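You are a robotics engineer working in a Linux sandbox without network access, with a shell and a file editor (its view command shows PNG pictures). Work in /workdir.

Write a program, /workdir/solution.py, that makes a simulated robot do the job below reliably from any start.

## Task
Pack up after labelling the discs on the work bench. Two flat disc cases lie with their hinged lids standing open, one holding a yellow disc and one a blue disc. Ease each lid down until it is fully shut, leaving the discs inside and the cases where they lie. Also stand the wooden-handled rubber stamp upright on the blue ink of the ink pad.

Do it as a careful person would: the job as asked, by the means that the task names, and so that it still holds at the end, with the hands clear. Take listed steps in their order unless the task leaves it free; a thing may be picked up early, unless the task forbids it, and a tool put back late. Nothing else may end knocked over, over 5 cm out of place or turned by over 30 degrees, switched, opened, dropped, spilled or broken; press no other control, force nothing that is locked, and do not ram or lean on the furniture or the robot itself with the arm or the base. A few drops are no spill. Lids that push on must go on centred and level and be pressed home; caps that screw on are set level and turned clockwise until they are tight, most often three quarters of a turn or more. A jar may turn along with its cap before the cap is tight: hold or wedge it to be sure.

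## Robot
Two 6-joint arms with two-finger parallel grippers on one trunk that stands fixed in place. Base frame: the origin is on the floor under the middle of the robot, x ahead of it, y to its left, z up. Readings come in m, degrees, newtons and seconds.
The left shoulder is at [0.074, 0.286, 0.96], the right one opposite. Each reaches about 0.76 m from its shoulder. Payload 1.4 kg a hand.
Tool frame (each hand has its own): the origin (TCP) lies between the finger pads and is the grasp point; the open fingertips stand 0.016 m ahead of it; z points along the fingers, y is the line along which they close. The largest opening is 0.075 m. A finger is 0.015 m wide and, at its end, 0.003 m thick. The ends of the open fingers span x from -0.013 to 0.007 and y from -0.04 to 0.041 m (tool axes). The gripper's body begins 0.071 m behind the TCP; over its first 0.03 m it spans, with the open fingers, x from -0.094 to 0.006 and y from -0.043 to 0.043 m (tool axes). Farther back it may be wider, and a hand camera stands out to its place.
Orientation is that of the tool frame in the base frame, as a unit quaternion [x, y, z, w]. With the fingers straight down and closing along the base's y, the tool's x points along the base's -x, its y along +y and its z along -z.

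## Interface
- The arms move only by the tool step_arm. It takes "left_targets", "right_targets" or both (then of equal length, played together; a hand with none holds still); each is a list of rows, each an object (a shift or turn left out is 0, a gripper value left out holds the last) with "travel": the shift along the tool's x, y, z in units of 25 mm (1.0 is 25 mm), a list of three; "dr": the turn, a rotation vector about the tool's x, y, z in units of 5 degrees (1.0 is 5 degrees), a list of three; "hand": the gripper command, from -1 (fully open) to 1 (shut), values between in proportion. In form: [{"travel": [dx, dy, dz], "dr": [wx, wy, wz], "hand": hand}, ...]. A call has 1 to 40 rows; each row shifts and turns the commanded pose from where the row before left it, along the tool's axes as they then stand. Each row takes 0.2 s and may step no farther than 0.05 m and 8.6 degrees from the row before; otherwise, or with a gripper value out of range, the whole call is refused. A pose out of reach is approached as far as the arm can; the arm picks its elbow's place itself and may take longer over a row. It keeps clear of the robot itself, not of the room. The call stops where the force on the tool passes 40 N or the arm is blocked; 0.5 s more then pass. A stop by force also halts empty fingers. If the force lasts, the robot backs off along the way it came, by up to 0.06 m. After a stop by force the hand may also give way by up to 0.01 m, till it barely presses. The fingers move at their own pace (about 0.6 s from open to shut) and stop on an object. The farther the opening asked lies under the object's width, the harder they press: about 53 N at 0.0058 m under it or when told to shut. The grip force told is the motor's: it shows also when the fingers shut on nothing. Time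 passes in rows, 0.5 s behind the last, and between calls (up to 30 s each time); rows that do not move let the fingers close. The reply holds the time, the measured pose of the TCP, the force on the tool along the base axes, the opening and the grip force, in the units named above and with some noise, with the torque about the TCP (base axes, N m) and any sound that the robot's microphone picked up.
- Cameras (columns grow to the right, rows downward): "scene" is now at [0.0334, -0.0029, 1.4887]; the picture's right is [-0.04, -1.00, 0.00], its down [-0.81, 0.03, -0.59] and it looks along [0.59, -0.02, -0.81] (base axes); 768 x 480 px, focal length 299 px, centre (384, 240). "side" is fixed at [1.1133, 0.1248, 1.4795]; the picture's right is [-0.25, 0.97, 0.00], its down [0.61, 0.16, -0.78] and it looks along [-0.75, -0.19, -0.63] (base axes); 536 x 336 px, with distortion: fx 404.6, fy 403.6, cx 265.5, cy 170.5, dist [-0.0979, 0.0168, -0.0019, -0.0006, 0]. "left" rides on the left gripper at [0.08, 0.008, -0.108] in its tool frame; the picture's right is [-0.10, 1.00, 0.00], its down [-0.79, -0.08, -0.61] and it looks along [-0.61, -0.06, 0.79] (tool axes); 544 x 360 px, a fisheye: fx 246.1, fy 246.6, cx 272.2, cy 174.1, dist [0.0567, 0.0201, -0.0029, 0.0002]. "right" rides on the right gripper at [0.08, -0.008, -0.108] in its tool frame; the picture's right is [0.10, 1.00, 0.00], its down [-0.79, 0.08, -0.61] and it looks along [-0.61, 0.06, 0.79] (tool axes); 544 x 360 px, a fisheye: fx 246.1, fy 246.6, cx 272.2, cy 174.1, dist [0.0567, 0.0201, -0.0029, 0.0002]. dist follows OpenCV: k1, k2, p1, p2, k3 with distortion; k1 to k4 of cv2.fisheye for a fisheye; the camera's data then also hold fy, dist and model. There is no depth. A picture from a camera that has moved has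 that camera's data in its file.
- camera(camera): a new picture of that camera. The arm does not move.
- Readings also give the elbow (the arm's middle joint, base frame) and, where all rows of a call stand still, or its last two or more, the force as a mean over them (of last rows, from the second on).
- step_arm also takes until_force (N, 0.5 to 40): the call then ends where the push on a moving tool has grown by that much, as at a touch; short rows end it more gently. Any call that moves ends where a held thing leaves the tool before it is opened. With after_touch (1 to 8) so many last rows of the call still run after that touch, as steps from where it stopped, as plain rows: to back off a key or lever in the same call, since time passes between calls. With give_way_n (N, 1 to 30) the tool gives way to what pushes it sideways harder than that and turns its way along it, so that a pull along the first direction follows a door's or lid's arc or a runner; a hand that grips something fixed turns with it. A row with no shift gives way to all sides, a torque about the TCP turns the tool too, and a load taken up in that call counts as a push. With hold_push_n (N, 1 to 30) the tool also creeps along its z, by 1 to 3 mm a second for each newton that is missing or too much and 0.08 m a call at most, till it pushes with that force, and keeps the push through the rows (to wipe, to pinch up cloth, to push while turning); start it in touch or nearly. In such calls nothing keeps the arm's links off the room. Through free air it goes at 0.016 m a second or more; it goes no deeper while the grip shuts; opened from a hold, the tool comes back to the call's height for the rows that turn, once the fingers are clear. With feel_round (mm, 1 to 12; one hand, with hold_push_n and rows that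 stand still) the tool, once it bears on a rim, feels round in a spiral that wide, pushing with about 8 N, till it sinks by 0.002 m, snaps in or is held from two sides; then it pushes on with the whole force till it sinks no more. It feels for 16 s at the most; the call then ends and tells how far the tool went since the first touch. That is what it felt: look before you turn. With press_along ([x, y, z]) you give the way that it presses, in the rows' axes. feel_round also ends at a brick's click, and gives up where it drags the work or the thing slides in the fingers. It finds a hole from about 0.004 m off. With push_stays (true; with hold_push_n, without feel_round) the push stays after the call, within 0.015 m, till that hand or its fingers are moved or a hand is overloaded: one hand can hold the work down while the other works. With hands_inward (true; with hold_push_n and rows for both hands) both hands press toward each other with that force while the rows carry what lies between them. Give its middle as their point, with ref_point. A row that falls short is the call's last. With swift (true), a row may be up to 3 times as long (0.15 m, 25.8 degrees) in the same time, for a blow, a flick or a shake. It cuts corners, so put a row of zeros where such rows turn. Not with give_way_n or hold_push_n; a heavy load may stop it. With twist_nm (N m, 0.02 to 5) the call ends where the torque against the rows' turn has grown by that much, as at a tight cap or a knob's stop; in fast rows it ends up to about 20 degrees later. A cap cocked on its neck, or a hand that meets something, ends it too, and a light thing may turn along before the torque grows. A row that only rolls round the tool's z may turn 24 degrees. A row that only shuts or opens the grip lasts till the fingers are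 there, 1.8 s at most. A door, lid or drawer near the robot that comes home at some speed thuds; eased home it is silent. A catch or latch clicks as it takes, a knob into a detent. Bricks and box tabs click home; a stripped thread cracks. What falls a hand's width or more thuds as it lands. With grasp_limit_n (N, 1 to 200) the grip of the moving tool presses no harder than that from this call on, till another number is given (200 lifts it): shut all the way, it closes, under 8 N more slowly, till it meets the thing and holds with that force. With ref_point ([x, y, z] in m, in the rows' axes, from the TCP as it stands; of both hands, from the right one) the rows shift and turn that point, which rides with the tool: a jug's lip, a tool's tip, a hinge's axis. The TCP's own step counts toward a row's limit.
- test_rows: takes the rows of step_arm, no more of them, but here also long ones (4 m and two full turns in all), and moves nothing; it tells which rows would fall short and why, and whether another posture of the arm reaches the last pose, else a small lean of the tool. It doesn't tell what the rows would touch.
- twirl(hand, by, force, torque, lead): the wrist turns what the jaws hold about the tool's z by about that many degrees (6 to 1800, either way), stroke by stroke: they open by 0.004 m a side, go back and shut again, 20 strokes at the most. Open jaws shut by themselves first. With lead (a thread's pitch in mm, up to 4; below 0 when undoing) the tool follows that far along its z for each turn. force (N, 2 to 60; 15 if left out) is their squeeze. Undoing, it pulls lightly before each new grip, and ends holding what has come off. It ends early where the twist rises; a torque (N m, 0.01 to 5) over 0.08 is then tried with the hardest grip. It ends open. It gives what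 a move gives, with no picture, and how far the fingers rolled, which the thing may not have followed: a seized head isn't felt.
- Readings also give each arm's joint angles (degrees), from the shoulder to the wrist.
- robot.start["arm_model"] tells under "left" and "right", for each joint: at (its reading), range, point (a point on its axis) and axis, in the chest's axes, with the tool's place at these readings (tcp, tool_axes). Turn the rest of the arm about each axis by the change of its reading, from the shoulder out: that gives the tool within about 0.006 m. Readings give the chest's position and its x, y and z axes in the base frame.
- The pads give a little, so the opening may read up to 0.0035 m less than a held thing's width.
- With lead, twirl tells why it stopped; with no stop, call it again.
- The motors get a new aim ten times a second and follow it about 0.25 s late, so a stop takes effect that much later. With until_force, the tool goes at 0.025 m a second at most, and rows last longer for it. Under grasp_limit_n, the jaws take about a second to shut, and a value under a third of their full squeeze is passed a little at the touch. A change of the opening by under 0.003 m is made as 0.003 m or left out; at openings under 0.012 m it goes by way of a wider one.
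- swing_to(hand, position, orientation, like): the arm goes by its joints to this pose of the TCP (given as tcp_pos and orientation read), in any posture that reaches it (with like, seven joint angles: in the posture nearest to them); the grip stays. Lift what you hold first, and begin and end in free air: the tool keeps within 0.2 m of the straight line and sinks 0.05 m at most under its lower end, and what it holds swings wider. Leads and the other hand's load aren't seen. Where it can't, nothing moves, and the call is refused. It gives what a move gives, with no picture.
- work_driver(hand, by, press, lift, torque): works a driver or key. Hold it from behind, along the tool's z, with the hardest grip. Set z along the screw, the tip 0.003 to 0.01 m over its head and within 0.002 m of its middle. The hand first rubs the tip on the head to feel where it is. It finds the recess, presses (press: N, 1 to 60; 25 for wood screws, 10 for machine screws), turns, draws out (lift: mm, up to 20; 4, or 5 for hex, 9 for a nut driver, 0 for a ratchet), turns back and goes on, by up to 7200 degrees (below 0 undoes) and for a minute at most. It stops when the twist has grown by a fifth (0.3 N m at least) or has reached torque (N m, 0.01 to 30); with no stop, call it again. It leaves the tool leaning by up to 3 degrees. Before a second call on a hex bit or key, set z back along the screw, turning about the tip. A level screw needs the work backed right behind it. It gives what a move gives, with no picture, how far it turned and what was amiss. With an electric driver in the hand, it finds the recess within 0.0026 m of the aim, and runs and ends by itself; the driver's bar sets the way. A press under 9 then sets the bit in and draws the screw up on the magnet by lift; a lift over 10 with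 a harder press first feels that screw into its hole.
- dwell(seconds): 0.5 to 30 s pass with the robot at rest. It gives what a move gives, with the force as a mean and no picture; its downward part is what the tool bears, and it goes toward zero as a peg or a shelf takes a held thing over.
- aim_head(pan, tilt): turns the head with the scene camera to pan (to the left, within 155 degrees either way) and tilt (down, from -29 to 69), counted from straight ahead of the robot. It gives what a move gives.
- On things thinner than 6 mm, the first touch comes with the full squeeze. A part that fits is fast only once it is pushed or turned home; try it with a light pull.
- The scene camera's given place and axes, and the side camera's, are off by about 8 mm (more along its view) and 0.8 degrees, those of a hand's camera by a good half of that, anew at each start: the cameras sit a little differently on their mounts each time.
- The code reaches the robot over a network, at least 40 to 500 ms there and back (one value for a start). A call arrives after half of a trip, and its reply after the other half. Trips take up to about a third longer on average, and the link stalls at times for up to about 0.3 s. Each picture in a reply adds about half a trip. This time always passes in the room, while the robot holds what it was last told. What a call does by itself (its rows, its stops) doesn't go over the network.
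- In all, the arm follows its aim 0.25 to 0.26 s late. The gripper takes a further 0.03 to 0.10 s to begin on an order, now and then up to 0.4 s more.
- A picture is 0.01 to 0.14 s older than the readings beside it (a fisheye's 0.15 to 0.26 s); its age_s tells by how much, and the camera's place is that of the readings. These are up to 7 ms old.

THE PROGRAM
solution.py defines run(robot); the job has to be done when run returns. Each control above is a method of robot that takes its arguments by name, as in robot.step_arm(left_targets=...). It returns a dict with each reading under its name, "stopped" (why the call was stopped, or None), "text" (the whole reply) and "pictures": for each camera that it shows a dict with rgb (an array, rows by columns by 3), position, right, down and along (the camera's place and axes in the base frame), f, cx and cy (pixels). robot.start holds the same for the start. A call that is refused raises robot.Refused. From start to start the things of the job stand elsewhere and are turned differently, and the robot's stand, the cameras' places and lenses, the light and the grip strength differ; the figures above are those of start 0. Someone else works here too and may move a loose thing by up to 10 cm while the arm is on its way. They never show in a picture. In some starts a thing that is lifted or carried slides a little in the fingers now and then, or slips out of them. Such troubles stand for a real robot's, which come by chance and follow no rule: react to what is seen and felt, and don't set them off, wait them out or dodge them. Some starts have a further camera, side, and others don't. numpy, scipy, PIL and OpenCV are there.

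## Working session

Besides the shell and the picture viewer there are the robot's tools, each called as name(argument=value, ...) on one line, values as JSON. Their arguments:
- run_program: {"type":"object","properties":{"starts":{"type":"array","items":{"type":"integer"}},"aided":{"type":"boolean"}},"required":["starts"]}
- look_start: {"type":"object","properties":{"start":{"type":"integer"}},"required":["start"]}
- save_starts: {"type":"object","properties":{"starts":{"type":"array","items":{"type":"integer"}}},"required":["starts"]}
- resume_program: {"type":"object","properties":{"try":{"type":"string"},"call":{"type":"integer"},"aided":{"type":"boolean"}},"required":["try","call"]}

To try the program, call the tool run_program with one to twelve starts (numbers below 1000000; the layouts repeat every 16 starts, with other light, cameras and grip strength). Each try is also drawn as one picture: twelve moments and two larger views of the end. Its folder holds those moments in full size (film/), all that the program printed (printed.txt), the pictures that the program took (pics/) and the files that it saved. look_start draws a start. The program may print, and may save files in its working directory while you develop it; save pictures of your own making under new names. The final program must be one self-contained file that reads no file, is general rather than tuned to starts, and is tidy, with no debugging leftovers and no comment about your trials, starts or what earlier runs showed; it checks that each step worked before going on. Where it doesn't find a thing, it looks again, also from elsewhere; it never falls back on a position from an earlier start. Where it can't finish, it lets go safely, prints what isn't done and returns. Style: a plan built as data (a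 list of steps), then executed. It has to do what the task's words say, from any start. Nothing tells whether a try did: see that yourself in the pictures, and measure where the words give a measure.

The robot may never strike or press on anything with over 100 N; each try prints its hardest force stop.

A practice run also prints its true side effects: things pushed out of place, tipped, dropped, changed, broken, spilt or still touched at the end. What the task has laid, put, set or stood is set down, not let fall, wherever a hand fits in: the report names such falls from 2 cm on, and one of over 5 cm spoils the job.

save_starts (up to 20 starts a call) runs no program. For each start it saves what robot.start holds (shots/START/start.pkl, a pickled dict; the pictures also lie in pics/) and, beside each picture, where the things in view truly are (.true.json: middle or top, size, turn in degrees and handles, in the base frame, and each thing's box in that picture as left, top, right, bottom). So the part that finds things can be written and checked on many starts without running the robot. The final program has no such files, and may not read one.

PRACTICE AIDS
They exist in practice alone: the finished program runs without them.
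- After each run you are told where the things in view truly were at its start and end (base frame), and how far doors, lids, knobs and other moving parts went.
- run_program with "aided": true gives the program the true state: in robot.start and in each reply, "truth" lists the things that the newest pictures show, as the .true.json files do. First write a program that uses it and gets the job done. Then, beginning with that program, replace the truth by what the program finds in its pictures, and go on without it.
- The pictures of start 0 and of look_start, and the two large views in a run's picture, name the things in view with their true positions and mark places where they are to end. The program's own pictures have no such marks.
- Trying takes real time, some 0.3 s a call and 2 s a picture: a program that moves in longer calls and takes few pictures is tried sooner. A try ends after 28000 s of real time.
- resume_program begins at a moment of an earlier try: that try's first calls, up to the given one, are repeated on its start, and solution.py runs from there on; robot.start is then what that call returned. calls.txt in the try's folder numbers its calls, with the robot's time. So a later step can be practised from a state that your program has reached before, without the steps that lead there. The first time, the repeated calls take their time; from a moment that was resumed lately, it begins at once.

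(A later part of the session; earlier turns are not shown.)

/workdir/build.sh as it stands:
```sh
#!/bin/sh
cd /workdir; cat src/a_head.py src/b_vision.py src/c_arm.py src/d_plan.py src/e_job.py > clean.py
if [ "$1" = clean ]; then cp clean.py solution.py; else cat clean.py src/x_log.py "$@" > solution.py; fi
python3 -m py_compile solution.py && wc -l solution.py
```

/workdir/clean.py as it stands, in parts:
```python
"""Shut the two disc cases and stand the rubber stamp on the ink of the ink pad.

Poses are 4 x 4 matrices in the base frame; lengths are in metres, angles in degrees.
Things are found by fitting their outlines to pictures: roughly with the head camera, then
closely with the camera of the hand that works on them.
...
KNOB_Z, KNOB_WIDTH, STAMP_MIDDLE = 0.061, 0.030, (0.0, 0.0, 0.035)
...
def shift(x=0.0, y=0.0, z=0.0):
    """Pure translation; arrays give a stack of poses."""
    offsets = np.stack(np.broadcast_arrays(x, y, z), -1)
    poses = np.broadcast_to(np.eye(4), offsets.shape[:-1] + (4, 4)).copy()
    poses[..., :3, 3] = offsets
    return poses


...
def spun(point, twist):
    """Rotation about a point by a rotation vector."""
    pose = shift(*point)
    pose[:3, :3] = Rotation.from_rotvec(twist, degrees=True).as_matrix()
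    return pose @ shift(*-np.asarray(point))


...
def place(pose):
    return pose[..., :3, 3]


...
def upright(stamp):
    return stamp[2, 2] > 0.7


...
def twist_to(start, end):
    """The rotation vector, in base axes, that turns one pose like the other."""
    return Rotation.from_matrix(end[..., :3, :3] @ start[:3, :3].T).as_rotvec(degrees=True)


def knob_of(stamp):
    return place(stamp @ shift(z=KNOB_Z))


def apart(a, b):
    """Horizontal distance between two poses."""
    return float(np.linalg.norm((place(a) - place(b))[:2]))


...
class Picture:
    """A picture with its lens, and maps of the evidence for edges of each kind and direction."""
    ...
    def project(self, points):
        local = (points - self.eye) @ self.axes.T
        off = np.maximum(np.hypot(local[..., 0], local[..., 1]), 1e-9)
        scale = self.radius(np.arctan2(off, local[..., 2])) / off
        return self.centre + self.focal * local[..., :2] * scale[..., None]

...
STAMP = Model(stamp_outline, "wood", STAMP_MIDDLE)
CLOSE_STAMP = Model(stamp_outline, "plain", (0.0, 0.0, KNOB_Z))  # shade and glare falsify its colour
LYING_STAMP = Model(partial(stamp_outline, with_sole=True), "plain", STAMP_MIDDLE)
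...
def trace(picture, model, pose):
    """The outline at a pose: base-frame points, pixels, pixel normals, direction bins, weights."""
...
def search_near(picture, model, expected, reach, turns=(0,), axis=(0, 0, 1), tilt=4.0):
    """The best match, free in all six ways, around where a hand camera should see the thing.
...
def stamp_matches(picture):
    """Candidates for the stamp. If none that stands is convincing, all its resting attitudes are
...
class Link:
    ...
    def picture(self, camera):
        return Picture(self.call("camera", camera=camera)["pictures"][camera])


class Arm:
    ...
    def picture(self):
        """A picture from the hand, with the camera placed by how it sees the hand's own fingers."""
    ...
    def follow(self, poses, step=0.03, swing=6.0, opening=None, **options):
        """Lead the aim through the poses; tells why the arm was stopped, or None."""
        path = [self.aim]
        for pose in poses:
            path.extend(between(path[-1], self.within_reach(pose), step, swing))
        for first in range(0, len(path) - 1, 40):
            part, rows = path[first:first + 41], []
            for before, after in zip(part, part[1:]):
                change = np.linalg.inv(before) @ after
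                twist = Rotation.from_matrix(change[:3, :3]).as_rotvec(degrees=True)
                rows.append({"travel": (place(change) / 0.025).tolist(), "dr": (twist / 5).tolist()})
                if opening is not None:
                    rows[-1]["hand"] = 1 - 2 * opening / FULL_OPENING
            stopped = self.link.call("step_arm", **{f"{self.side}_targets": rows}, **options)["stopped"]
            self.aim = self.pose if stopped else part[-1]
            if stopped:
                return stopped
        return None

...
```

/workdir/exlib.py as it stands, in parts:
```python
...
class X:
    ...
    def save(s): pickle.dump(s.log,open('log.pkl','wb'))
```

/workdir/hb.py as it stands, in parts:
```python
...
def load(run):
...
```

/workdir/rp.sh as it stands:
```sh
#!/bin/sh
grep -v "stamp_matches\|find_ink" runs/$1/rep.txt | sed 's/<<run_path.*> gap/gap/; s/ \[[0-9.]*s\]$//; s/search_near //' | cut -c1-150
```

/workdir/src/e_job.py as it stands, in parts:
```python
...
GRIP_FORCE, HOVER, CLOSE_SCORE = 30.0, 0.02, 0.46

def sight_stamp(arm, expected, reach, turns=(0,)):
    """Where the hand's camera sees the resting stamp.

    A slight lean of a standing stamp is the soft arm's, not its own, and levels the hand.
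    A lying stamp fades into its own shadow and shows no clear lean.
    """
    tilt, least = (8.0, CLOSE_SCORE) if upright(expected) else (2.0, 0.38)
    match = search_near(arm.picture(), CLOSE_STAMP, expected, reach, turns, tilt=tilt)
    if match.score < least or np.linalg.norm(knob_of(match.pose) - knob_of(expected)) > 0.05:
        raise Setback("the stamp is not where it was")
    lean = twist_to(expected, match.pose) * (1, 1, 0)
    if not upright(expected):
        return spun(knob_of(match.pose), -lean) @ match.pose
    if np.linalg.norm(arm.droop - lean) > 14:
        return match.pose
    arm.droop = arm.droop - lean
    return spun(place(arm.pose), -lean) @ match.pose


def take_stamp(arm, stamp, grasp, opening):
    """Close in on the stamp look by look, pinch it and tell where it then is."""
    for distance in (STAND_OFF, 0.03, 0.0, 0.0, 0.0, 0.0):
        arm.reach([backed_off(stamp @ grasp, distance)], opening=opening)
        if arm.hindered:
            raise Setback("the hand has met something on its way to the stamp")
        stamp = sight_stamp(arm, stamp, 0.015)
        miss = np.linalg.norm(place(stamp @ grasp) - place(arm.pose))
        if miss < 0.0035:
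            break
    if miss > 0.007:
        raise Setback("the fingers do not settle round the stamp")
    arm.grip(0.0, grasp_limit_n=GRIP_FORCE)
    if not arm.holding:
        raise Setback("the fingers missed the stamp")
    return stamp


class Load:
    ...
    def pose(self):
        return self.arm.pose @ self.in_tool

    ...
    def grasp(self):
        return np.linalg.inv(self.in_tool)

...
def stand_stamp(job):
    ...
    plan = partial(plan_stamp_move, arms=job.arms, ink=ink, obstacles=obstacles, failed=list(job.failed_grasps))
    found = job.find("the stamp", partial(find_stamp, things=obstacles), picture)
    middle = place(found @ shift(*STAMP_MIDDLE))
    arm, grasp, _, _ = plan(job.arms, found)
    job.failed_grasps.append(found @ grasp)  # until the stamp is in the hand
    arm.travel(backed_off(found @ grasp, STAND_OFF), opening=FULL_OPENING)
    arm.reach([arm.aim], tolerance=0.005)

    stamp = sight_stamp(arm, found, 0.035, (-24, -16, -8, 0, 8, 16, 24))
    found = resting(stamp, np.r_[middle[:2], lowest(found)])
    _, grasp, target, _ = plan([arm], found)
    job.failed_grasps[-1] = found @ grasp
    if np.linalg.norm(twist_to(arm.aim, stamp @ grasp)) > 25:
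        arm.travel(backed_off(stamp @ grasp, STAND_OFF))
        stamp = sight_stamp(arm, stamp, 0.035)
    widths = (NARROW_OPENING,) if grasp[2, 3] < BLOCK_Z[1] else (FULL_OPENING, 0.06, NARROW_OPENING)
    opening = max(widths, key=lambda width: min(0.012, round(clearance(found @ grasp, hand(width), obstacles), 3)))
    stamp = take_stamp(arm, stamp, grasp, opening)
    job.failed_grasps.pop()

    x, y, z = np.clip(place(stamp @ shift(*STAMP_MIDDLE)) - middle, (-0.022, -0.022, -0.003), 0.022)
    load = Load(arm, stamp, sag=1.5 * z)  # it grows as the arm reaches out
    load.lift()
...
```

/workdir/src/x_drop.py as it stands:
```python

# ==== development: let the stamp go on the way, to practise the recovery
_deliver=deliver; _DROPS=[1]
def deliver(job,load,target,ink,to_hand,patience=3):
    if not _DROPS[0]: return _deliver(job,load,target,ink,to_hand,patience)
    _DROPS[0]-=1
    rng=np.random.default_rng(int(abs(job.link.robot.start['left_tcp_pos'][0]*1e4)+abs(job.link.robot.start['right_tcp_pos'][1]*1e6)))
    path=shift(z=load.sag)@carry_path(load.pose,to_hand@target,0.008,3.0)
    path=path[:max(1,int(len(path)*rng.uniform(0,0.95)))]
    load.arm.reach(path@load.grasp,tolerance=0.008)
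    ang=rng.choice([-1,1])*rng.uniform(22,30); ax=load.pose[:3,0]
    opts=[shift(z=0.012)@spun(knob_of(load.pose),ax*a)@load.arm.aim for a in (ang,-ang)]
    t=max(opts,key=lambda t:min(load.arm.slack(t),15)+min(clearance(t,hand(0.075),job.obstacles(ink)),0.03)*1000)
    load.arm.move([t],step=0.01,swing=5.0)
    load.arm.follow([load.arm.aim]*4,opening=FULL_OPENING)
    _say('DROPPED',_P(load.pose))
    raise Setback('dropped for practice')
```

View /workdir/pics/a.png

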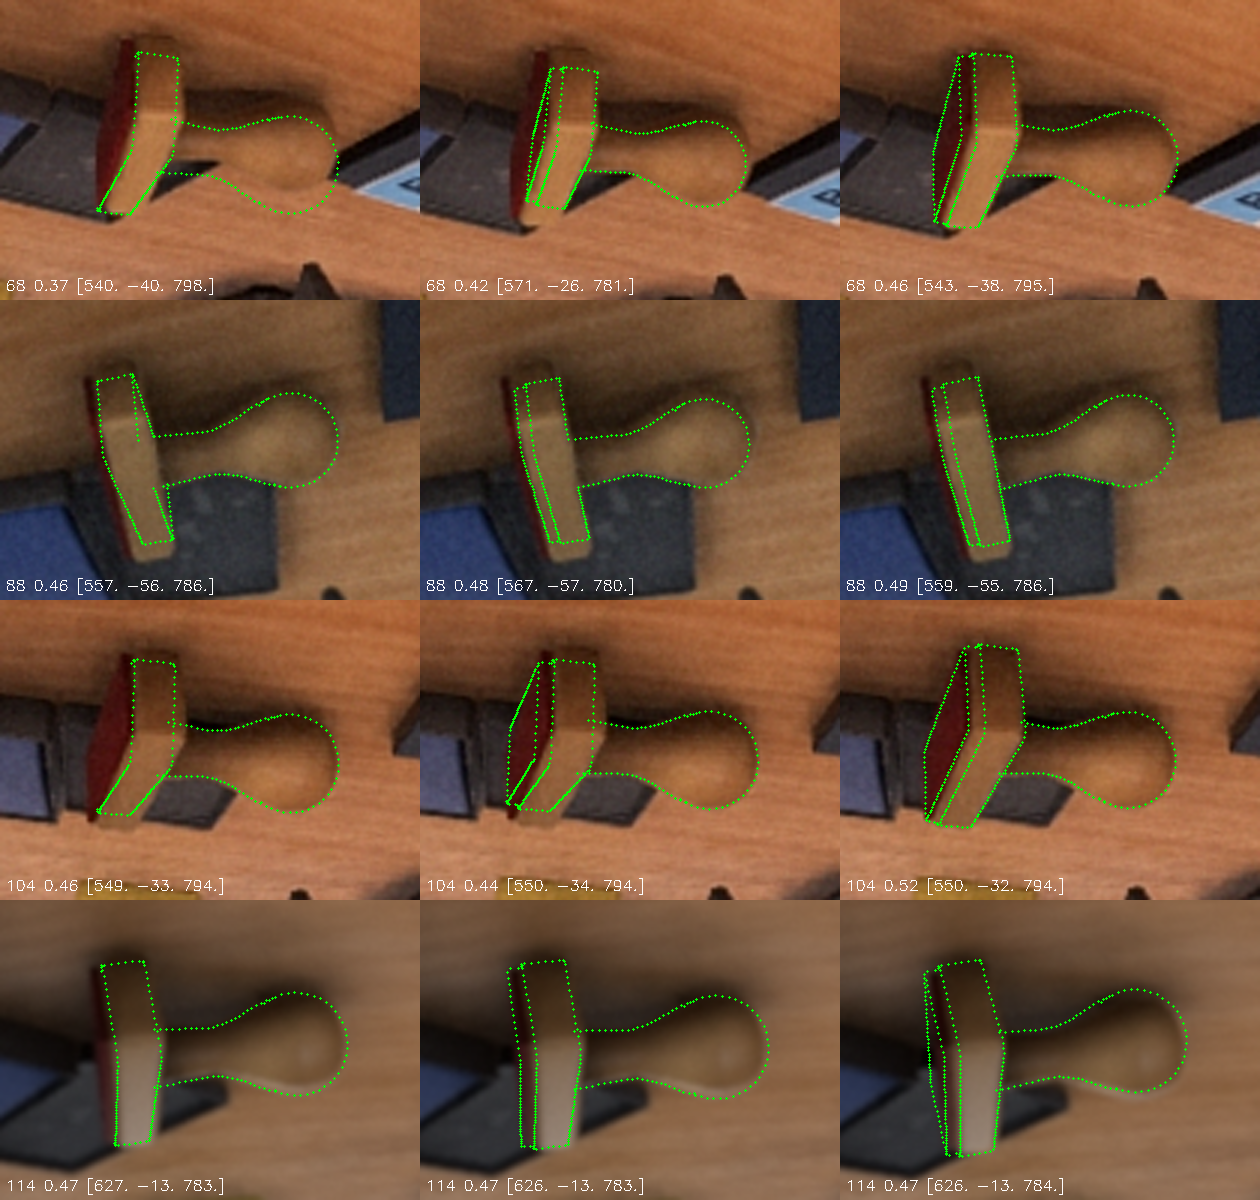

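```bash
cd /workdir; python3 - <<'E'
p='src/e_job.py'; s=open(p).read()
s=s.replace('''def sight_stamp(arm, expected, reach, turns=(0,)):
    """Where the hand's camera sees the resting stamp.
''','''def sight_stamp(arm, expected, grasp, reach, turns=(0,)):
    """Where the hand's camera sees the resting stamp that it is to take with this grasp.
''')
s=s.replace('''    tilt, least = (8.0, CLOSE_SCORE) if upright(expected) else (2.0, 0.38)
    match = search_near(arm.picture(), CLOSE_STAMP, expected, reach, turns, tilt=tilt)
''','''    model, tilt, least = (CLOSE_STAMP, 8.0, CLOSE_SCORE) if upright(expected) else (LYING_STAMP, 4.0, 0.38)
    match = search_near(arm.picture(), model, expected, reach, turns, tilt=tilt)
''')
s=s.replace("return spun(knob_of(match.pose), -lean) @ match.pose","return spun(place(match.pose @ grasp), -lean) @ match.pose")
s=s.replace("sight_stamp(arm, stamp, 0.015)","sight_stamp(arm, stamp, grasp, 0.015)").replace("sight_stamp(arm, found, 0.035,","sight_stamp(arm, found, grasp, 0.035,").replace("sight_stamp(arm, stamp, 0.035)","sight_stamp(arm, stamp, grasp, 0.035)")
open(p,'w').write(s)
E
./build.sh src/x_drop.py; cat > l7.py <<'E'
import pickle,numpy as np,time,glob
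from clean import *
from multiprocessing import Pool
S=[]
for f in sorted(glob.glob('runs/023_*/log.pkl')):
    L=pickle.load(open(f,'rb')); pic=None; seen=[]; n=0
    for i,(nm,k,r) in enumerate(L):
        if nm=='camera' and k['camera']=='scene' and i>52 and L[i-1][0]=='step_arm' and L[i+1 if i+1<len(L) else i][0]=='camera':
            t=[t for t in r.get('truth',[]) if t['name']=='rubber stamp']
            if t and all(np.linalg.norm(np.subtract(t[0]['centre'],c))>0.03 for c in seen): seen.append(t[0]['centre']); S.append((f[5:17],i,r['pictures']['scene'],t[0]))
def work(a):
    n,i,p,t=a; P=Picture(p); t0=time.process_time(); ms=stamp_matches(P); m=ms[0]
    oth=max([x.score for x in ms if np.linalg.norm(twist_to(x.pose,m.pose)[:2])>40 and abs(x.pose[2,2]-m.pose[2,2])+abs(abs(x.pose[2,0])-abs(m.pose[2,0]))>0.3 or apart(x.pose,m.pose)>0.09],default=0)
    return '%s %d tilt %d z %.3f | %.2f next %.2f lean %.0f knob err %s %.0fs'%(n,i,t['tilt'],t['centre'][2],m.score,oth,np.degrees(np.arccos(m.pose[2,2])),(1000*(knob_of(m.pose)-t['handles'][0])).round(),time.process_time()-t0)
with Pool(2) as pool: print('\n'.join(pool.map(work,S)))
E
OMP_NUM_THREADS=1 python3 l7.py
```

```text
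1376 solution.py
023_start200 65 tilt 89 z 0.776 | 1.69 next 1.02 lean 90 knob err [ 9. -6. -1.] 9s
023_start200 111 tilt 0 z 0.813 | 1.86 next 0.85 lean 0 knob err [ 19.  -4. -14.] 2s
023_start201 61 tilt 0 z 0.813 | 1.46 next 0.66 lean 0 knob err [ 28.   5. -14.] 2s
023_start202 53 tilt 89 z 0.776 | 1.67 next 0.99 lean 90 knob err [ 5. -1. -1.] 10s
023_start202 116 tilt 89 z 0.776 | 1.61 next 1.02 lean 90 knob err [ 5. -1. -1.] 9s
023_start202 176 tilt 0 z 0.799 | 1.38 next 0.72 lean 0 knob err [ 6. -1. -0.] 2s
023_start202 232 tilt 0 z 0.813 | 1.68 next 0.74 lean 0 knob err [ 17.  -2. -14.] 2s
023_start203 58 tilt 89 z 0.776 | 1.69 next 0.79 lean 90 knob err [ 7.  4. -1.] 9s
023_start203 109 tilt 95 z 0.777 | 1.61 next 0.77 lean 90 knob err [9. 5. 0.] 9s
023_start203 163 tilt 98 z 0.778 | 1.44 next 0.81 lean 90 knob err [12.  6.  0.] 9s
023_start204 62 tilt 0 z 0.813 | 1.59 next 0.70 lean 0 knob err [ 26.  -5. -14.] 2s
023_start205 54 tilt 4 z 0.814 | 1.45 next 0.69 lean 0 knob err [ 19.   9. -15.] 2s
023_start205 131 tilt 5 z 0.814 | 1.62 next 0.69 lean 0 knob err [ 26.  11. -15.] 2s
023_start206 80 tilt 89 z 0.776 | 1.64 next 0.95 lean 90 knob err [ -8. -17.  -1.] 9s
023_start206 149 tilt 89 z 0.776 | 1.66 next 1.10 lean 90 knob err [ -7. -15.  -1.] 9s
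023_start206 212 tilt 0 z 0.813 | 1.76 next 0.56 lean 0 knob err [  2. -19. -14.] 2s
023_start207 56 tilt 96 z 0.788 | 1.18 next 1.00 lean 90 knob err [ 30.  -1. -11.] 9s
023_start207 96 tilt 89 z 0.776 | 1.81 next 1.35 lean 90 knob err [17. -3. -1.] 9s
023_start207 150 tilt 89 z 0.776 | 1.71 next 1.17 lean 90 knob err [16. -3. -1.] 9s
023_start207 183 tilt 0 z 0.799 | 1.51 next 0.98 lean 0 knob err [17. -5.  0.] 2s
023_start207 237 tilt 0 z 0.813 | 1.67 next 0.98 lean 0 knob err [ 33.  -4. -14.] 2s
023_start208 57 tilt 89 z 0.776 | 1.47 next 0.97 lean 90 knob err [ 1. -2. -1.] 9s
023_start208 144 tilt 89 z 0.776 | 1.17 next 1.03 lean 90 knob err [ 0. -4. -1.] 9s
023_start208 195 tilt 0 z 0.799 | 1.42 next 0.69 lean 0 knob err [ 2. -4. -0.] 2s
023_start208 241 tilt 0 z 0.813 | 1.47 next 0.69 lean 0 knob err [ 10.  -6. -14.] 2s
023_start209 63 tilt 96 z 0.778 | 1.54 next 0.93 lean 90 knob err [-5. -2. -0.] 9s
023_start209 163 tilt 89 z 0.776 | 1.63 next 1.19 lean 90 knob err [-5. -2. -1.] 9s
023_start209 233 tilt 6 z 0.814 | 1.14 next 1.05 lean 0 knob err [  8.  -0. -15.] 10s
023_start210 55 tilt 89 z 0.776 | 1.77 next 1.18 lean 90 knob err [ 2. 12. -1.] 9s
023_start210 119 tilt 89 z 0.776 | 1.67 next 1.14 lean 90 knob err [ 1. 12. -1.] 9s
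023_start210 218 tilt 0 z 0.813 | 1.30 next 0.72 lean 0 knob err [ 16.   7. -14.] 2s
023_start211 54 tilt 0 z 0.799 | 1.37 next 0.55 lean 0 knob err [-2. 10.  0.] 2s
023_start211 105 tilt 0 z 0.813 | 1.76 next 0.58 lean 0 knob err [ 11.  10. -14.] 2s
```

run_program(starts=[203,205,208,209,212,213,214,215,217,220], aided=true)

```text
start 203: the program ran to its end; ended at 985 s after 418 calls; force stops 0; side effects: none; picture: runs/024_start203/film.png
truly, at the start (base frame, m): mix disc case lid middle [0.5, -0.247, 0.833], turned to 100.0 degrees (shut 0.0, open 170.0); backup disc case lid middle [0.5, 0.103, 0.833], turned to 100.0 degrees (shut 0.0, open 170.0); rubber stamp middle [0.284, -0.008, 0.799], turned -99.0 degrees; ink pad top [0.66, -0.081, 0.774], turned -48.0 degrees; backup disc case middle [0.5, 0.172, 0.764], turned -180.0 degrees; backup disc middle [0.5, 0.18, 0.765], turned -180.0 degrees; mix disc middle [0.5, -0.17, 0.765], turned -180.0 degrees; mix disc case middle [0.5, -0.178, 0.764], turned -180.0 degrees
truly, at the end (base frame, m): mix disc case lid middle [0.5, -0.172, 0.77], turned to -0.0 degrees (shut 0.0, open 170.0); backup disc case lid middle [0.5, 0.178, 0.77], turned to -0.0 degrees (shut 0.0, open 170.0); rubber stamp middle [0.672, -0.081, 0.813], turned 133.0 degrees; ink pad top [0.671, -0.08, 0.774], turned -49.0 degrees; track sheet middle [0.58, 0.44, 0.76], turned -86.0 degrees; mix disc case middle [0.5, -0.178, 0.764], turned -180.0 degrees
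truly, parts that move: mix disc case lid turns from 0 (shut) to 170 (open) degrees: 100 at the start, -0 to 100 on the way, -0 at the end; backup disc case lid turns from 0 (shut) to 170 (open) degrees: 100 at the start, -0 to 100 on the way, -0 at the end; desk fan vanes turns from 0 (shut) to 180 (open) degrees: -0 at the start, -0 to -0 on the way, -0 at the end; desk fan speed dial turns from 0 (shut) to 120 (open) degrees: 0 at the start, 0 to 0 on the way, 0 at the end; kitchen scale tare button slides from 0 (shut) to 2 (open) mm: -0 at the start, -0 to -0 on the way, -0 at the end; spray bottle trigger turns from 0 (shut) to 20 (open) degrees: -0 at the start, -0 to -0 on the way, -0 at the end
Setback: dropped for practice
Setback: the stamp is not where it was
Setback: the hand has met something on its way to the stamp
Setback: the stamp is not where it was
Setback: the stamp is not where it was
Both cases are shut and the stamp stands on the ink.

start 205: the program ran to its end; ended at 382 s after 175 calls; force stops 0; side effects: none; picture: runs/024_start205/film.png
truly, at the start (base frame, m): mix disc case lid middle [0.55, -0.297, 0.833], turned to 100.0 degrees (shut 0.0, open 170.0); backup disc case lid middle [0.55, 0.053, 0.833], turned to 100.0 degrees (shut 0.0, open 170.0); rubber stamp middle [0.363, -0.058, 0.799], turned -168.0 degrees; ink pad top [0.637, -0.025, 0.774], turned 106.0 degrees; backup disc case middle [0.55, 0.122, 0.764], turned -180.0 degrees; backup disc middle [0.55, 0.13, 0.765], turned -180.0 degrees; ink pad middle [0.602, -0.035, 0.768], turned 106.0 degrees
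truly, at the end (base frame, m): mix disc case lid middle [0.55, -0.221, 0.77], turned to -0.0 degrees (shut 0.0, open 170.0); backup disc case lid middle [0.55, 0.129, 0.77], turned to -0.0 degrees (shut 0.0, open 170.0); rubber stamp middle [0.64, -0.027, 0.813], turned -74.0 degrees; ink pad top [0.632, -0.031, 0.774], turned 105.0 degrees
truly, parts that move: mix disc case lid turns from 0 (shut) to 170 (open) degrees: 100 at the start, -0 to 100 on the way, -0 at the end; backup disc case lid turns from 0 (shut) to 170 (open) degrees: 100 at the start, -0 to 100 on the way, -0 at the end; desk fan vanes turns from 0 (shut) to 180 (open) degrees: -0 at the start, -0 to -0 on the way, -0 at the end; desk fan speed dial turns from 0 (shut) to 120 (open) degrees: 0 at the start, 0 to 0 on the way, 0 at the end; kitchen scale tare button slides from 0 (shut) to 2 (open) mm: -0 at the start, -0 to -0 on the way, -0 at the end; spray bottle trigger turns from 0 (shut) to 20 (open) degrees: -0 at the start, -0 to -0 on the way, -0 at the end
Setback: dropped for practice
Setback: the fingers do not settle round the stamp
Both cases are shut and the stamp stands on the ink.

start 208: the program ran to its end; ended at 323 s after 153 calls; force stops 0; side effects: none; picture: runs/024_start208/film.png
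truly, at the start (base frame, m): mix disc case lid middle [0.5, -0.297, 0.833], turned to 100.0 degrees (shut 0.0, open 170.0); backup disc case lid middle [0.5, 0.053, 0.833], turned to 100.0 degrees (shut 0.0, open 170.0); rubber stamp middle [0.33, -0.05, 0.799], turned 13.0 degrees; ink pad top [0.643, -0.19, 0.774], turned -6.0 degrees; backup disc case middle [0.5, 0.122, 0.764], turned -180.0 degrees; backup disc middle [0.5, 0.13, 0.765], turned -180.0 degrees; mix disc middle [0.5, -0.22, 0.765], turned -180.0 degrees; mix disc case middle [0.5, -0.228, 0.764], turned -180.0 degrees
truly, at the end (base frame, m): mix disc case lid middle [0.5, -0.222, 0.77], turned to -0.0 degrees (shut 0.0, open 170.0); backup disc case lid middle [0.499, 0.128, 0.77], turned to -0.0 degrees (shut 0.0, open 170.0); rubber stamp middle [0.642, -0.185, 0.813], turned 172.0 degrees; ink pad top [0.645, -0.19, 0.774], turned -5.0 degrees; track sheet middle [0.58, 0.39, 0.76], turned -86.0 degrees; mix disc case middle [0.5, -0.228, 0.764], turned -180.0 degrees; mix disc middle [0.5, -0.22, 0.765], turned -180.0 degrees
truly, parts that move: mix disc case lid turns from 0 (shut) to 170 (open) degrees: 100 at the start, -0 to 100 on the way, -0 at the end; backup disc case lid turns from 0 (shut) to 170 (open) degrees: 100 at the start, -0 to 100 on the way, -0 at the end; desk fan vanes turns from 0 (shut) to 180 (open) degrees: -0 at the start, -0 to -0 on the way, -0 at the end; desk fan speed dial turns from 0 (shut) to 120 (open) degrees: 0 at the start, 0 to 0 on the way, 0 at the end; kitchen scale tare button slides from 0 (shut) to 2 (open) mm: -0 at the start, -0 to -0 on the way, -0 at the end; spray bottle trigger turns from 0 (shut) to 20 (open) degrees: -0 at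 the start, -0 to -0 on the way, -0 at the end
Setback: dropped for practice
Both cases are shut and the stamp stands on the ink.

start 209: the program ran to its end; ended at 323 s after 133 calls; force stops 0; side effects: none; picture: runs/024_start209/film.png
truly, at the start (base frame, m): mix disc case lid middle [0.5, -0.297, 0.833], turned to 100.0 degrees (shut 0.0, open 170.0); backup disc case lid middle [0.5, 0.053, 0.833], turned to 100.0 degrees (shut 0.0, open 170.0); rubber stamp middle [0.501, -0.081, 0.799], turned -176.0 degrees; ink pad top [0.61, -0.1, 0.774], turned -6.0 degrees; backup disc middle [0.5, 0.13, 0.765], turned -180.0 degrees; backup disc case middle [0.5, 0.122, 0.764], turned -180.0 degrees; mix disc case middle [0.5, -0.228, 0.764], turned -180.0 degrees; mix disc middle [0.5, -0.22, 0.765], turned -180.0 degrees
truly, at the end (base frame, m): mix disc case lid middle [0.499, -0.222, 0.77], turned to -0.0 degrees (shut 0.0, open 170.0); backup disc case lid middle [0.5, 0.129, 0.77], turned to -0.0 degrees (shut 0.0, open 170.0); rubber stamp middle [0.619, -0.097, 0.813], turned -5.0 degrees; ink pad top [0.614, -0.098, 0.774], turned -5.0 degrees; mix disc case middle [0.499, -0.229, 0.764], turned 179.0 degrees; mix disc middle [0.499, -0.22, 0.765], turned 180.0 degrees; track sheet middle [0.58, 0.39, 0.76], turned -86.0 degrees
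truly, parts that move: mix disc case lid turns from 0 (shut) to 170 (open) degrees: 100 at the start, -0 to 100 on the way, -0 at the end; backup disc case lid turns from 0 (shut) to 170 (open) degrees: 100 at the start, -0 to 100 on the way, -0 at the end; desk fan vanes turns from 0 (shut) to 180 (open) degrees: -0 at the start, -0 to -0 on the way, -0 at the end; desk fan speed dial turns from 0 (shut) to 120 (open) degrees: 0 at the start, 0 to 0 on the way, 0 at the end; kitchen scale tare button slides from 0 (shut) to 2 (open) mm: -0 at the start, -0 to -0 on the way, -0 at the end; spray bottle trigger turns from 0 (shut) to 20 (open) degrees: -0 at the start, -0 to -0 on the way, -0 at the end
Setback: dropped for practice
Setback: the hand has met something on its way to the stamp
Both cases are shut and the stamp stands on the ink.

start 212: the program ran to its end; ended at 637 s after 216 calls; force stops 0; side effects: stamp tipped; picture: runs/024_start212/film.png
truly, at the start (base frame, m): mix disc case lid middle [0.5, -0.297, 0.833], turned to 100.0 degrees (shut 0.0, open 170.0); backup disc case lid middle [0.5, 0.053, 0.833], turned to 100.0 degrees (shut 0.0, open 170.0); rubber stamp middle [0.345, 0.082, 0.799], turned 171.0 degrees; ink pad top [0.69, -0.042, 0.774], turned 82.0 degrees; backup disc middle [0.5, 0.13, 0.765], turned -180.0 degrees; backup disc case middle [0.5, 0.122, 0.764], turned -180.0 degrees; mix disc middle [0.5, -0.22, 0.765], turned -180.0 degrees; mix disc case middle [0.5, -0.228, 0.764], turned -180.0 degrees; ink pad middle [0.654, -0.037, 0.768], turned 82.0 degrees; track sheet middle [0.58, 0.39, 0.76], turned -86.0 degrees
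truly, at the end (base frame, m): mix disc case lid middle [0.5, -0.221, 0.77], turned to -0.0 degrees (shut 0.0, open 170.0); backup disc case lid middle [0.5, 0.129, 0.77], turned to -0.0 degrees (shut 0.0, open 170.0); rubber stamp middle [0.33, 0.091, 0.776], turned -152.0 degrees; ink pad top [0.69, -0.042, 0.774], turned 82.0 degrees; mix disc case middle [0.5, -0.228, 0.764], turned 180.0 degrees; mix disc middle [0.5, -0.219, 0.765], turned 180.0 degrees; track sheet middle [0.58, 0.39, 0.76], turned -86.0 degrees
truly, parts that move: mix disc case lid turns from 0 (shut) to 170 (open) degrees: 100 at the start, -0 to 100 on the way, -0 at the end; backup disc case lid turns from 0 (shut) to 170 (open) degrees: 100 at the start, -0 to 100 on the way, -0 at the end; desk fan vanes turns from 0 (shut) to 180 (open) degrees: -0 at the start, -0 to -0 on the way, -0 at the end; desk fan speed dial turns from 0 (shut) to 120 (open) degrees: 0 at the start, 0 to 0 on the way, 0 at the end; kitchen scale tare button slides from 0 (shut) to 2 (open) mm: -0 at the start, -0 to -0 on the way, -0 at the end
Setback: the right arm was stopped: stopped in row 17 (right hand): the held thing left the tool; the commanded pose is now the measured one
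Setback: the stamp is not where it was
Setback: the stamp is not where it was
Setback: the stamp is not where it was
Setback: the stamp is not where it was
Setback: the stamp is not where it was
Setback: the stamp is not where it was
Setback: the stamp is not where it was
Setback: the stamp is not where it was
Setback: the stamp is not where it was
Setback: the hand has met something on its way to the stamp
Not done: stand the stamp on the ink

start 213: the program ran to its end; ended at 1132 s after 221 calls; force stops 0; side effects: stamp tipped; stamp was dropped, not set down; rubber stamp was let fall 72 cm into its place; picture: runs/024_start213/film.png
truly, at the start (base frame, m): mix disc case lid middle [0.55, -0.247, 0.833], turned to 100.0 degrees (shut 0.0, open 170.0); backup disc case lid middle [0.55, 0.103, 0.833], turned to 100.0 degrees (shut 0.0, open 170.0); rubber stamp middle [0.404, 0.052, 0.799], turned 41.0 degrees; ink pad top [0.694, -0.079, 0.774], turned -144.0 degrees; backup disc case middle [0.55, 0.172, 0.764], turned -180.0 degrees; backup disc middle [0.55, 0.18, 0.765], turned -180.0 degrees
truly, at the end (base frame, m): mix disc case lid middle [0.55, -0.172, 0.77], turned to -0.0 degrees (shut 0.0, open 170.0); backup disc case lid middle [0.55, 0.178, 0.77], turned to -0.0 degrees (shut 0.0, open 170.0); rubber stamp middle [0.207, 0.032, 0.061], turned 138.0 degrees; ink pad top [0.694, -0.079, 0.774], turned -144.0 degrees
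truly, parts that move: mix disc case lid turns from 0 (shut) to 170 (open) degrees: 100 at the start, -0 to 100 on the way, -0 at the end; backup disc case lid turns from 0 (shut) to 170 (open) degrees: 100 at the start, -0 to 100 on the way, -0 at the end; desk fan vanes turns from 0 (shut) to 180 (open) degrees: -0 at the start, -0 to -0 on the way, -0 at the end; desk fan speed dial turns from 0 (shut) to 120 (open) degrees: 0 at the start, 0 to 0 on the way, 0 at the end
Setback: dropped for practice
  return _methods._mean(a, axis=axis, dtype=dtype,
  ret = ret.dtype.type(ret / rcount)
solution.py:545: RuntimeWarning: Mean of empty slice.
  return spread[0, 1] / math.sqrt(spread[0, 0] * spread[1, 1] + 1e-12), wood[body].mean()
Setback: the stamp is not to be seen
Setback: the stamp is not to be seen
Setback: the stamp is not to be seen
Setback: the stamp is not to be seen
Setback: the stamp is not to be seen
Setback: the stamp is not to be seen
Setback: the stamp is not to be seen
Setback: the stamp is not to be seen
Setback: the stamp is not to be seen
Setback: the stamp is not to be seen
Setback: the stamp is not to be seen
Not done: stand the stamp on the ink

start 214: the program ran to its end; ended at 456 s after 129 calls; force stops 0; side effects: stamp tipped; stamp was dropped, not set down; rubber stamp was let fall 5 cm into its place; picture: runs/024_start214/film.png
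truly, at the start (base frame, m): mix disc case lid middle [0.55, -0.297, 0.833], turned to 100.0 degrees (shut 0.0, open 170.0); backup disc case lid middle [0.55, 0.053, 0.833], turned to 100.0 degrees (shut 0.0, open 170.0); rubber stamp middle [0.394, -0.119, 0.799], turned 149.0 degrees; ink pad top [0.729, -0.066, 0.774], turned 19.0 degrees; backup disc case middle [0.55, 0.122, 0.764], turned -180.0 degrees; backup disc middle [0.55, 0.13, 0.765], turned -180.0 degrees
truly, at the end (base frame, m): mix disc case lid middle [0.55, -0.221, 0.77], turned to -0.0 degrees (shut 0.0, open 170.0); backup disc case lid middle [0.55, 0.128, 0.77], turned to -0.0 degrees (shut 0.0, open 170.0); rubber stamp middle [0.395, -0.049, 0.782], turned -22.0 degrees; ink pad top [0.729, -0.066, 0.774], turned 19.0 degrees
truly, parts that move: mix disc case lid turns from 0 (shut) to 170 (open) degrees: 100 at the start, -0 to 100 on the way, -0 at the end; backup disc case lid turns from 0 (shut) to 170 (open) degrees: 100 at the start, -0 to 100 on the way, -0 at the end; desk fan speed dial turns from 0 (shut) to 120 (open) degrees: 0 at the start, 0 to 0 on the way, 0 at the end; desk fan vanes turns from 0 (shut) to 180 (open) degrees: -0 at the start, -0 to -0 on the way, -0 at the end; kitchen scale tare button slides from 0 (shut) to 2 (open) mm: -0 at the start, -0 to -0 on the way, -0 at the end
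Setback: dropped for practice
Setback: the stamp is not where it was
Setback: the stamp is not where it was
Setback: the right arm fell short
Setback: the stamp is not where it was
Setback: the stamp is not where it was
Setback: the stamp is not where it was
Setback: the right arm fell short
Setback: the stamp is not where it was
Setback: the stamp is not where it was
Setback: the stamp is not where it was
Setback: the stamp is not where it was
Setback: the stamp is not where it was
Setback: the stamp is not where it was
Not done: stand the stamp on the ink

start 215: the program ran to its end; ended at 1124 s after 219 calls; force stops 0; side effects: stamp tipped; stamp was dropped, not set down; rubber stamp was let fall 4 cm into its place; picture: runs/024_start215/film.png
truly, at the start (base frame, m): mix disc case lid middle [0.5, -0.247, 0.833], turned to 100.0 degrees (shut 0.0, open 170.0); backup disc case lid middle [0.5, 0.103, 0.833], turned to 100.0 degrees (shut 0.0, open 170.0); rubber stamp middle [0.465, -0.004, 0.799], turned -107.0 degrees; ink pad top [0.652, 0.031, 0.774], turned -93.0 degrees; backup disc case middle [0.5, 0.172, 0.764], turned -180.0 degrees; backup disc middle [0.5, 0.18, 0.765], turned -180.0 degrees; mix disc middle [0.5, -0.17, 0.765], turned -180.0 degrees; mix disc case middle [0.5, -0.178, 0.764], turned -180.0 degrees; ink pad middle [0.688, 0.029, 0.768], turned -93.0 degrees
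truly, at the end (base frame, m): mix disc case lid middle [0.5, -0.172, 0.77], turned to -0.0 degrees (shut 0.0, open 170.0); backup disc case lid middle [0.5, 0.179, 0.77], turned to -0.0 degrees (shut 0.0, open 170.0); rubber stamp middle [0.708, 0.027, 0.784], turned -94.0 degrees; ink pad top [0.652, 0.031, 0.774], turned -93.0 degrees; track sheet middle [0.58, 0.44, 0.76], turned -86.0 degrees
truly, parts that move: mix disc case lid turns from 0 (shut) to 170 (open) degrees: 100 at the start, -0 to 100 on the way, -0 at the end; backup disc case lid turns from 0 (shut) to 170 (open) degrees: 100 at the start, -0 to 100 on the way, -0 at the end; desk fan vanes turns from 0 (shut) to 180 (open) degrees: -0 at the start, -0 to -0 on the way, -0 at the end; desk fan speed dial turns from 0 (shut) to 120 (open) degrees: 0 at the start, 0 to 0 on the way, 0 at the end; kitchen scale tare button slides from 0 (shut) to 2 (open) mm: -0 at the start, -0 to -0 on the way, -0 at the end; spray bottle trigger turns from 0 (shut) to 20 (open) degrees: -0 at the start, -0 to -0 on the way, -0 at the end
Setback: dropped for practice
Setback: the stamp is not to be seen
Setback: the stamp is not to be seen
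Setback: the stamp is not to be seen
Setback: the stamp is not to be seen
Setback: the stamp is not to be seen
Setback: the stamp is not to be seen
Setback: the stamp is not to be seen
Setback: the stamp is not to be seen
Setback: the stamp is not to be seen
Setback: the stamp is not to be seen
Setback: the stamp is not to be seen
Not done: stand the stamp on the ink

start 217: the program ran to its end; ended at 458 s after 190 calls; force stops 0; side effects: none; picture: runs/024_start217/film.png
truly, at the start (base frame, m): mix disc case lid middle [0.5, -0.297, 0.833], turned to 100.0 degrees (shut 0.0, open 170.0); backup disc case lid middle [0.5, 0.053, 0.833], turned to 100.0 degrees (shut 0.0, open 170.0); rubber stamp middle [0.394, 0.007, 0.799], turned 120.0 degrees; ink pad top [0.683, -0.052, 0.774], turned 73.0 degrees; backup disc case middle [0.5, 0.122, 0.764], turned -180.0 degrees; backup disc middle [0.5, 0.13, 0.765], turned -180.0 degrees; mix disc case middle [0.5, -0.228, 0.764], turned -180.0 degrees; mix disc middle [0.5, -0.22, 0.765], turned -180.0 degrees
truly, at the end (base frame, m): mix disc case lid middle [0.5, -0.222, 0.77], turned to -0.0 degrees (shut 0.0, open 170.0); backup disc case lid middle [0.5, 0.128, 0.77], turned to -0.0 degrees (shut 0.0, open 170.0); rubber stamp middle [0.684, -0.048, 0.813], turned -110.0 degrees; ink pad top [0.685, -0.052, 0.774], turned 74.0 degrees; mix disc case middle [0.5, -0.228, 0.764], turned -180.0 degrees; track sheet middle [0.58, 0.39, 0.76], turned -86.0 degrees; mix disc middle [0.5, -0.22, 0.765], turned -180.0 degrees
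truly, parts that move: mix disc case lid turns from 0 (shut) to 170 (open) degrees: 100 at the start, -0 to 100 on the way, -0 at the end; backup disc case lid turns from 0 (shut) to 170 (open) degrees: 100 at the start, -0 to 100 on the way, -0 at the end; desk fan vanes turns from 0 (shut) to 180 (open) degrees: -0 at the start, -0 to -0 on the way, -0 at the end; desk fan speed dial turns from 0 (shut) to 120 (open) degrees: 0 at the start, 0 to 0 on the way, 0 at the end; kitchen scale tare button slides from 0 (shut) to 2 (open) mm: -0 at the start, -0 to -0 on the way, -0 at the end; spray bottle trigger turns from 0 (shut) to 20 (open) degrees: -0 at the start, -0 to -0 on the way, -0 at the end
Setback: dropped for practice
Setback: the hand has met something on its way to the stamp
Setback: the hand has met something on its way to the stamp
Both cases are shut and the stamp stands on the ink.

start 220: the program ran to its end; ended at 280 s after 144 calls; force stops 0; side effects: none; picture: runs/024_start220/film.png
truly, at the start (base frame, m): mix disc case lid middle [0.5, -0.247, 0.833], turned to 100.0 degrees (shut 0.0, open 170.0); backup disc case lid middle [0.5, 0.103, 0.833], turned to 100.0 degrees (shut 0.0, open 170.0); rubber stamp middle [0.417, 0.052, 0.799], turned 86.0 degrees; ink pad top [0.687, 0.027, 0.774], turned 31.0 degrees; backup disc middle [0.5, 0.18, 0.765], turned -180.0 degrees; backup disc case middle [0.5, 0.172, 0.764], turned -180.0 degrees; mix disc case middle [0.5, -0.178, 0.764], turned -180.0 degrees; mix disc middle [0.5, -0.17, 0.765], turned -180.0 degrees
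truly, at the end (base frame, m): mix disc case lid middle [0.5, -0.172, 0.77], turned to -0.0 degrees (shut 0.0, open 170.0); backup disc case lid middle [0.5, 0.178, 0.77], turned to -0.0 degrees (shut 0.0, open 170.0); rubber stamp middle [0.689, 0.03, 0.813], turned -152.0 degrees; ink pad top [0.687, 0.027, 0.774], turned 31.0 degrees; track sheet middle [0.58, 0.44, 0.76], turned -86.0 degrees
truly, parts that move: mix disc case lid turns from 0 (shut) to 170 (open) degrees: 100 at the start, -0 to 100 on the way, -0 at the end; backup disc case lid turns from 0 (shut) to 170 (open) degrees: 100 at the start, -0 to 100 on the way, -0 at the end; desk fan vanes turns from 0 (shut) to 180 (open) degrees: -0 at the start, -0 to -0 on the way, -0 at the end; desk fan speed dial turns from 0 (shut) to 120 (open) degrees: 0 at the start, 0 to 0 on the way, 0 at the end; kitchen scale tare button slides from 0 (shut) to 2 (open) mm: -0 at the start, -0 to -0 on the way, -0 at the end; spray bottle trigger turns from 0 (shut) to 20 (open) degrees: -0 at the start, -0 to -0 on the way, -0 at the end
Setback: dropped for practice
Both cases are shut and the stamp stands on the ink.
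```

```bash
cd /workdir; ./rp.sh 024_start212 | sed -n '/!! step_arm stopped/,$p' | grep -v "on_ink\| look " | cut -c1-118 | head -34; echo; ./rp.sh 024_start214 | sed -n '/DROPPED/,$p' | grep -v "on_ink\| look " | cut -c1-118 | head -9; grep stamp_matches runs/024_start215/rep.txt | sed -n 4,9p | cut -c1-90
```

```text
  100 #51   !! step_arm stopped in row 17 (right hand): the held thing left the tool; the commanded pose is now the me
  109 #55 find_stamp None 
  109 #56 find_stamp (418 14 760 h68 l0) 
  109 #56 plan_stamp_move right cost 0.8 tilt 60 -> (690 -29 774 h82 l0) 
  144 #60 0.30 (436 27 784 h58 l12) plain d [ 6.1 10.  22.3] TRUE [0.421, -0.015, 0.776] tilt 89
  153 #64 find_stamp None 
  153 #65 find_stamp (417 12 760 h71 l0) 
  153 #65 plan_stamp_move right cost 1.3 tilt 60 -> (690 -29 774 h82 l0) 
  184 #70 0.30 (420 30 767 h77 l3) plain d [ 5.3 20.8  6.5] TRUE [0.421, -0.015, 0.776] tilt 89
  192 #74 find_stamp (418 13 760 h70 l0) 
  192 #74 plan_stamp_move right cost 2.5 tilt 60 -> (689 -29 774 h82 l0) 
  213 #78 0.28 (400 20 801 h67 l9) plain d [-9.6  8.7 40.3] TRUE [0.421, -0.015, 0.776] tilt 89
  221 #82 find_stamp None 
  221 #83 find_stamp (418 13 760 h70 l0) 
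  221 #83 plan_stamp_move right cost 4.6 tilt 63 -> (689 -29 774 h76 l0) 
  252 #87 0.30 (461 52 786 h71 l19) plain d [30.5 24.4 22.5] TRUE [0.421, -0.015, 0.776] tilt 89
  259 #91 find_stamp None 
  259 #92 find_stamp None 
  283 #94 find_stamp None 
  294 #96 find_stamp (450 50 775 h-21 l90) 
  294 #96 plan_stamp_move left cost 31.6 BLOCK tilt -180 -> (342 80 775 h30 l90) 
  321 #100 0.49 (433 40 783 h-22 l89) plain d [-17.5  -9.7   8.8] TRUE [0.421, -0.015, 0.776] tilt 89
  321 #100 plan_stamp_move left cost 31.6 BLOCK tilt -180 -> (342 80 775 h30 l90) 
  338 #106 0.53 (444 35 780 h-22 l88) plain d [10.8 -4.6 -3.4] TRUE [0.421, -0.015, 0.776] tilt 89
  341 #110 0.58 (445 38 779 h-22 l89) plain d [-0.8  2.8  0.6] TRUE [0.421, -0.015, 0.776] tilt 89
  343 #113 0.54 (442 39 779 h-20 l89) plain d [-2.3 -0.1  0.2] TRUE [0.421, -0.015, 0.776] tilt 89
  347 #119 0.59 (441 38 780 h-22 l89) plain d [-1.2 -1.1  0.3] TRUE [0.421, -0.015, 0.776] tilt 89
  351 #125 0.59 (442 40 779 h-22 l89) plain d [ 1.6  1.8 -0.4] TRUE [0.421, -0.015, 0.776] tilt 89
  352 #128 0.56 (442 40 780 h-22 l89) plain d [ 0.5 -0.3  0.6] TRUE [0.421, -0.015, 0.776] tilt 89
  355 #129 take_stamp (442 40 780 h-22 l90) droop [0. 0. 0.] gap 0.0164 kit [ 21.9 -52.6  -3. ]
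  358 #133 0.64 (444 38 821 h-20 l91) plain d [ 1.9 -1.9 -1.2] TRUE [0.423, -0.015, 0.817] tilt 90
  363 #136 0.64 (302 54 828 h31 l91) plain d [-2.6  0.4  1.9] TRUE [0.339, 0.008, 0.824] tilt 90
  366 #139 0.65 (331 69 818 h30 l91) plain d [-0.3  0.1 -0.2] TRUE [0.367, 0.021, 0.814] tilt 90
  382 #155 touch_down True [26.1 64.1] lag [3.7 1.6 5.2]

  110 #50 DROPPED (492 -68 821 h163 l26)
  117 #54 find_stamp (392 -50 760 h167 l0) 
  117 #54 plan_stamp_move right cost 3.9 tilt 63 -> (718 -56 774 h-161 l0) 
  131 #58 0.36 (406 -85 800 h179 l3) plain d [ 12.2 -38.3  40.2] TRUE [0.376, -0.041, 0.775] tilt 108
  142 #62 find_stamp (392 -50 760 h167 l0) 
  142 #62 plan_stamp_move right cost 10.6 tilt 66 -> (718 -56 774 h-166 l0) 
  154 #66 0.33 (412 -50 758 h-174 l7) plain d [25.8  3.7 -2. ] TRUE [0.376, -0.041, 0.775] tilt 108
  162 #70 find_stamp (393 -50 760 h169 l0) 
  162 #70 plan_stamp_move right cost 11.1 tilt 57 -> (718 -56 774 h-160 l0) 
  110 #58   stamp_matches 0.84 (278 260 760 h90 l0) next 0.79
  110 #59   stamp_matches 0.85 (278 258 760 h90 l0) next 0.80
  138 #61   stamp_matches 0.81 (272 259 760 h91 l0) next 0.79
  152 #63   stamp_matches 0.76 (284 257 760 h91 l0) next 0.70
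  152 #64   stamp_matches 0.91 (419 170 760 h90 l0) next 0.90
  182 #67   stamp_matches 0.75 (485 83 760 h1 l0) next 0.70
```

```bash
cd /workdir; cat > l8.py <<'E'
import pickle,numpy as np,sys
from clean import *
from PIL import Image,ImageDraw
A=[a.split(':') for a in sys.argv[1:]]
W=Image.new('RGB',(320*min(4,len(A)),320*((len(A)+3)//4)))
for j,(run,i) in enumerate(A):
    i=int(i); L=pickle.load(open(f'runs/{run}/log.pkl','rb'))
    while not (L[i][0]=='camera' and L[i][1]['camera']=='scene'): i-=1
    p=L[i][2]['pictures']['scene']; t=[t for t in L[i][2]['truth'] if t['name']=='rubber stamp'][0]
    P=Picture(p); u,v=P.project(np.array(t['centre'])).astype(int)
    im=Image.fromarray(np.asarray(p['rgb'])[v-32:v+32,u-32:u+32]).resize((320,320),Image.BICUBIC); d=ImageDraw.Draw(im)
    ms=[m for m in stamp_matches(P) if np.linalg.norm(place(m.pose@shift(*STAMP_MIDDLE))[:2]-t['centre'][:2])<0.05]
    if ms:
        for a,b in (trace(P,STAMP,ms[0].pose)[1]-(u-32,v-32)+0.5)*5: d.ellipse((a-1,b-1,a+1,b+1),fill=(0,255,0))
    d.text((3,3),f"{run} {i} tilt {t['tilt']}\n"+' '.join('%.2f/%.0f'%(m.score,np.degrees(np.arccos(m.pose[2,2]))) for m in ms[:6]))
    W.paste(im,(320*(j%4),320*(j//4)))
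W.save('pics/a.png')
E
python3 l8.py 024_start212:55 024_start212:56 024_start214:54 024_start215:58
```

```text
/workdir/l8.py:15: RuntimeWarning: invalid value encountered in arccos
  d.text((3,3),f"{run} {i} tilt {t['tilt']}\n"+' '.join('%.2f/%.0f'%(m.score,np.degrees(np.arccos(m.pose[2,2]))) for m in ms[:6]))
```

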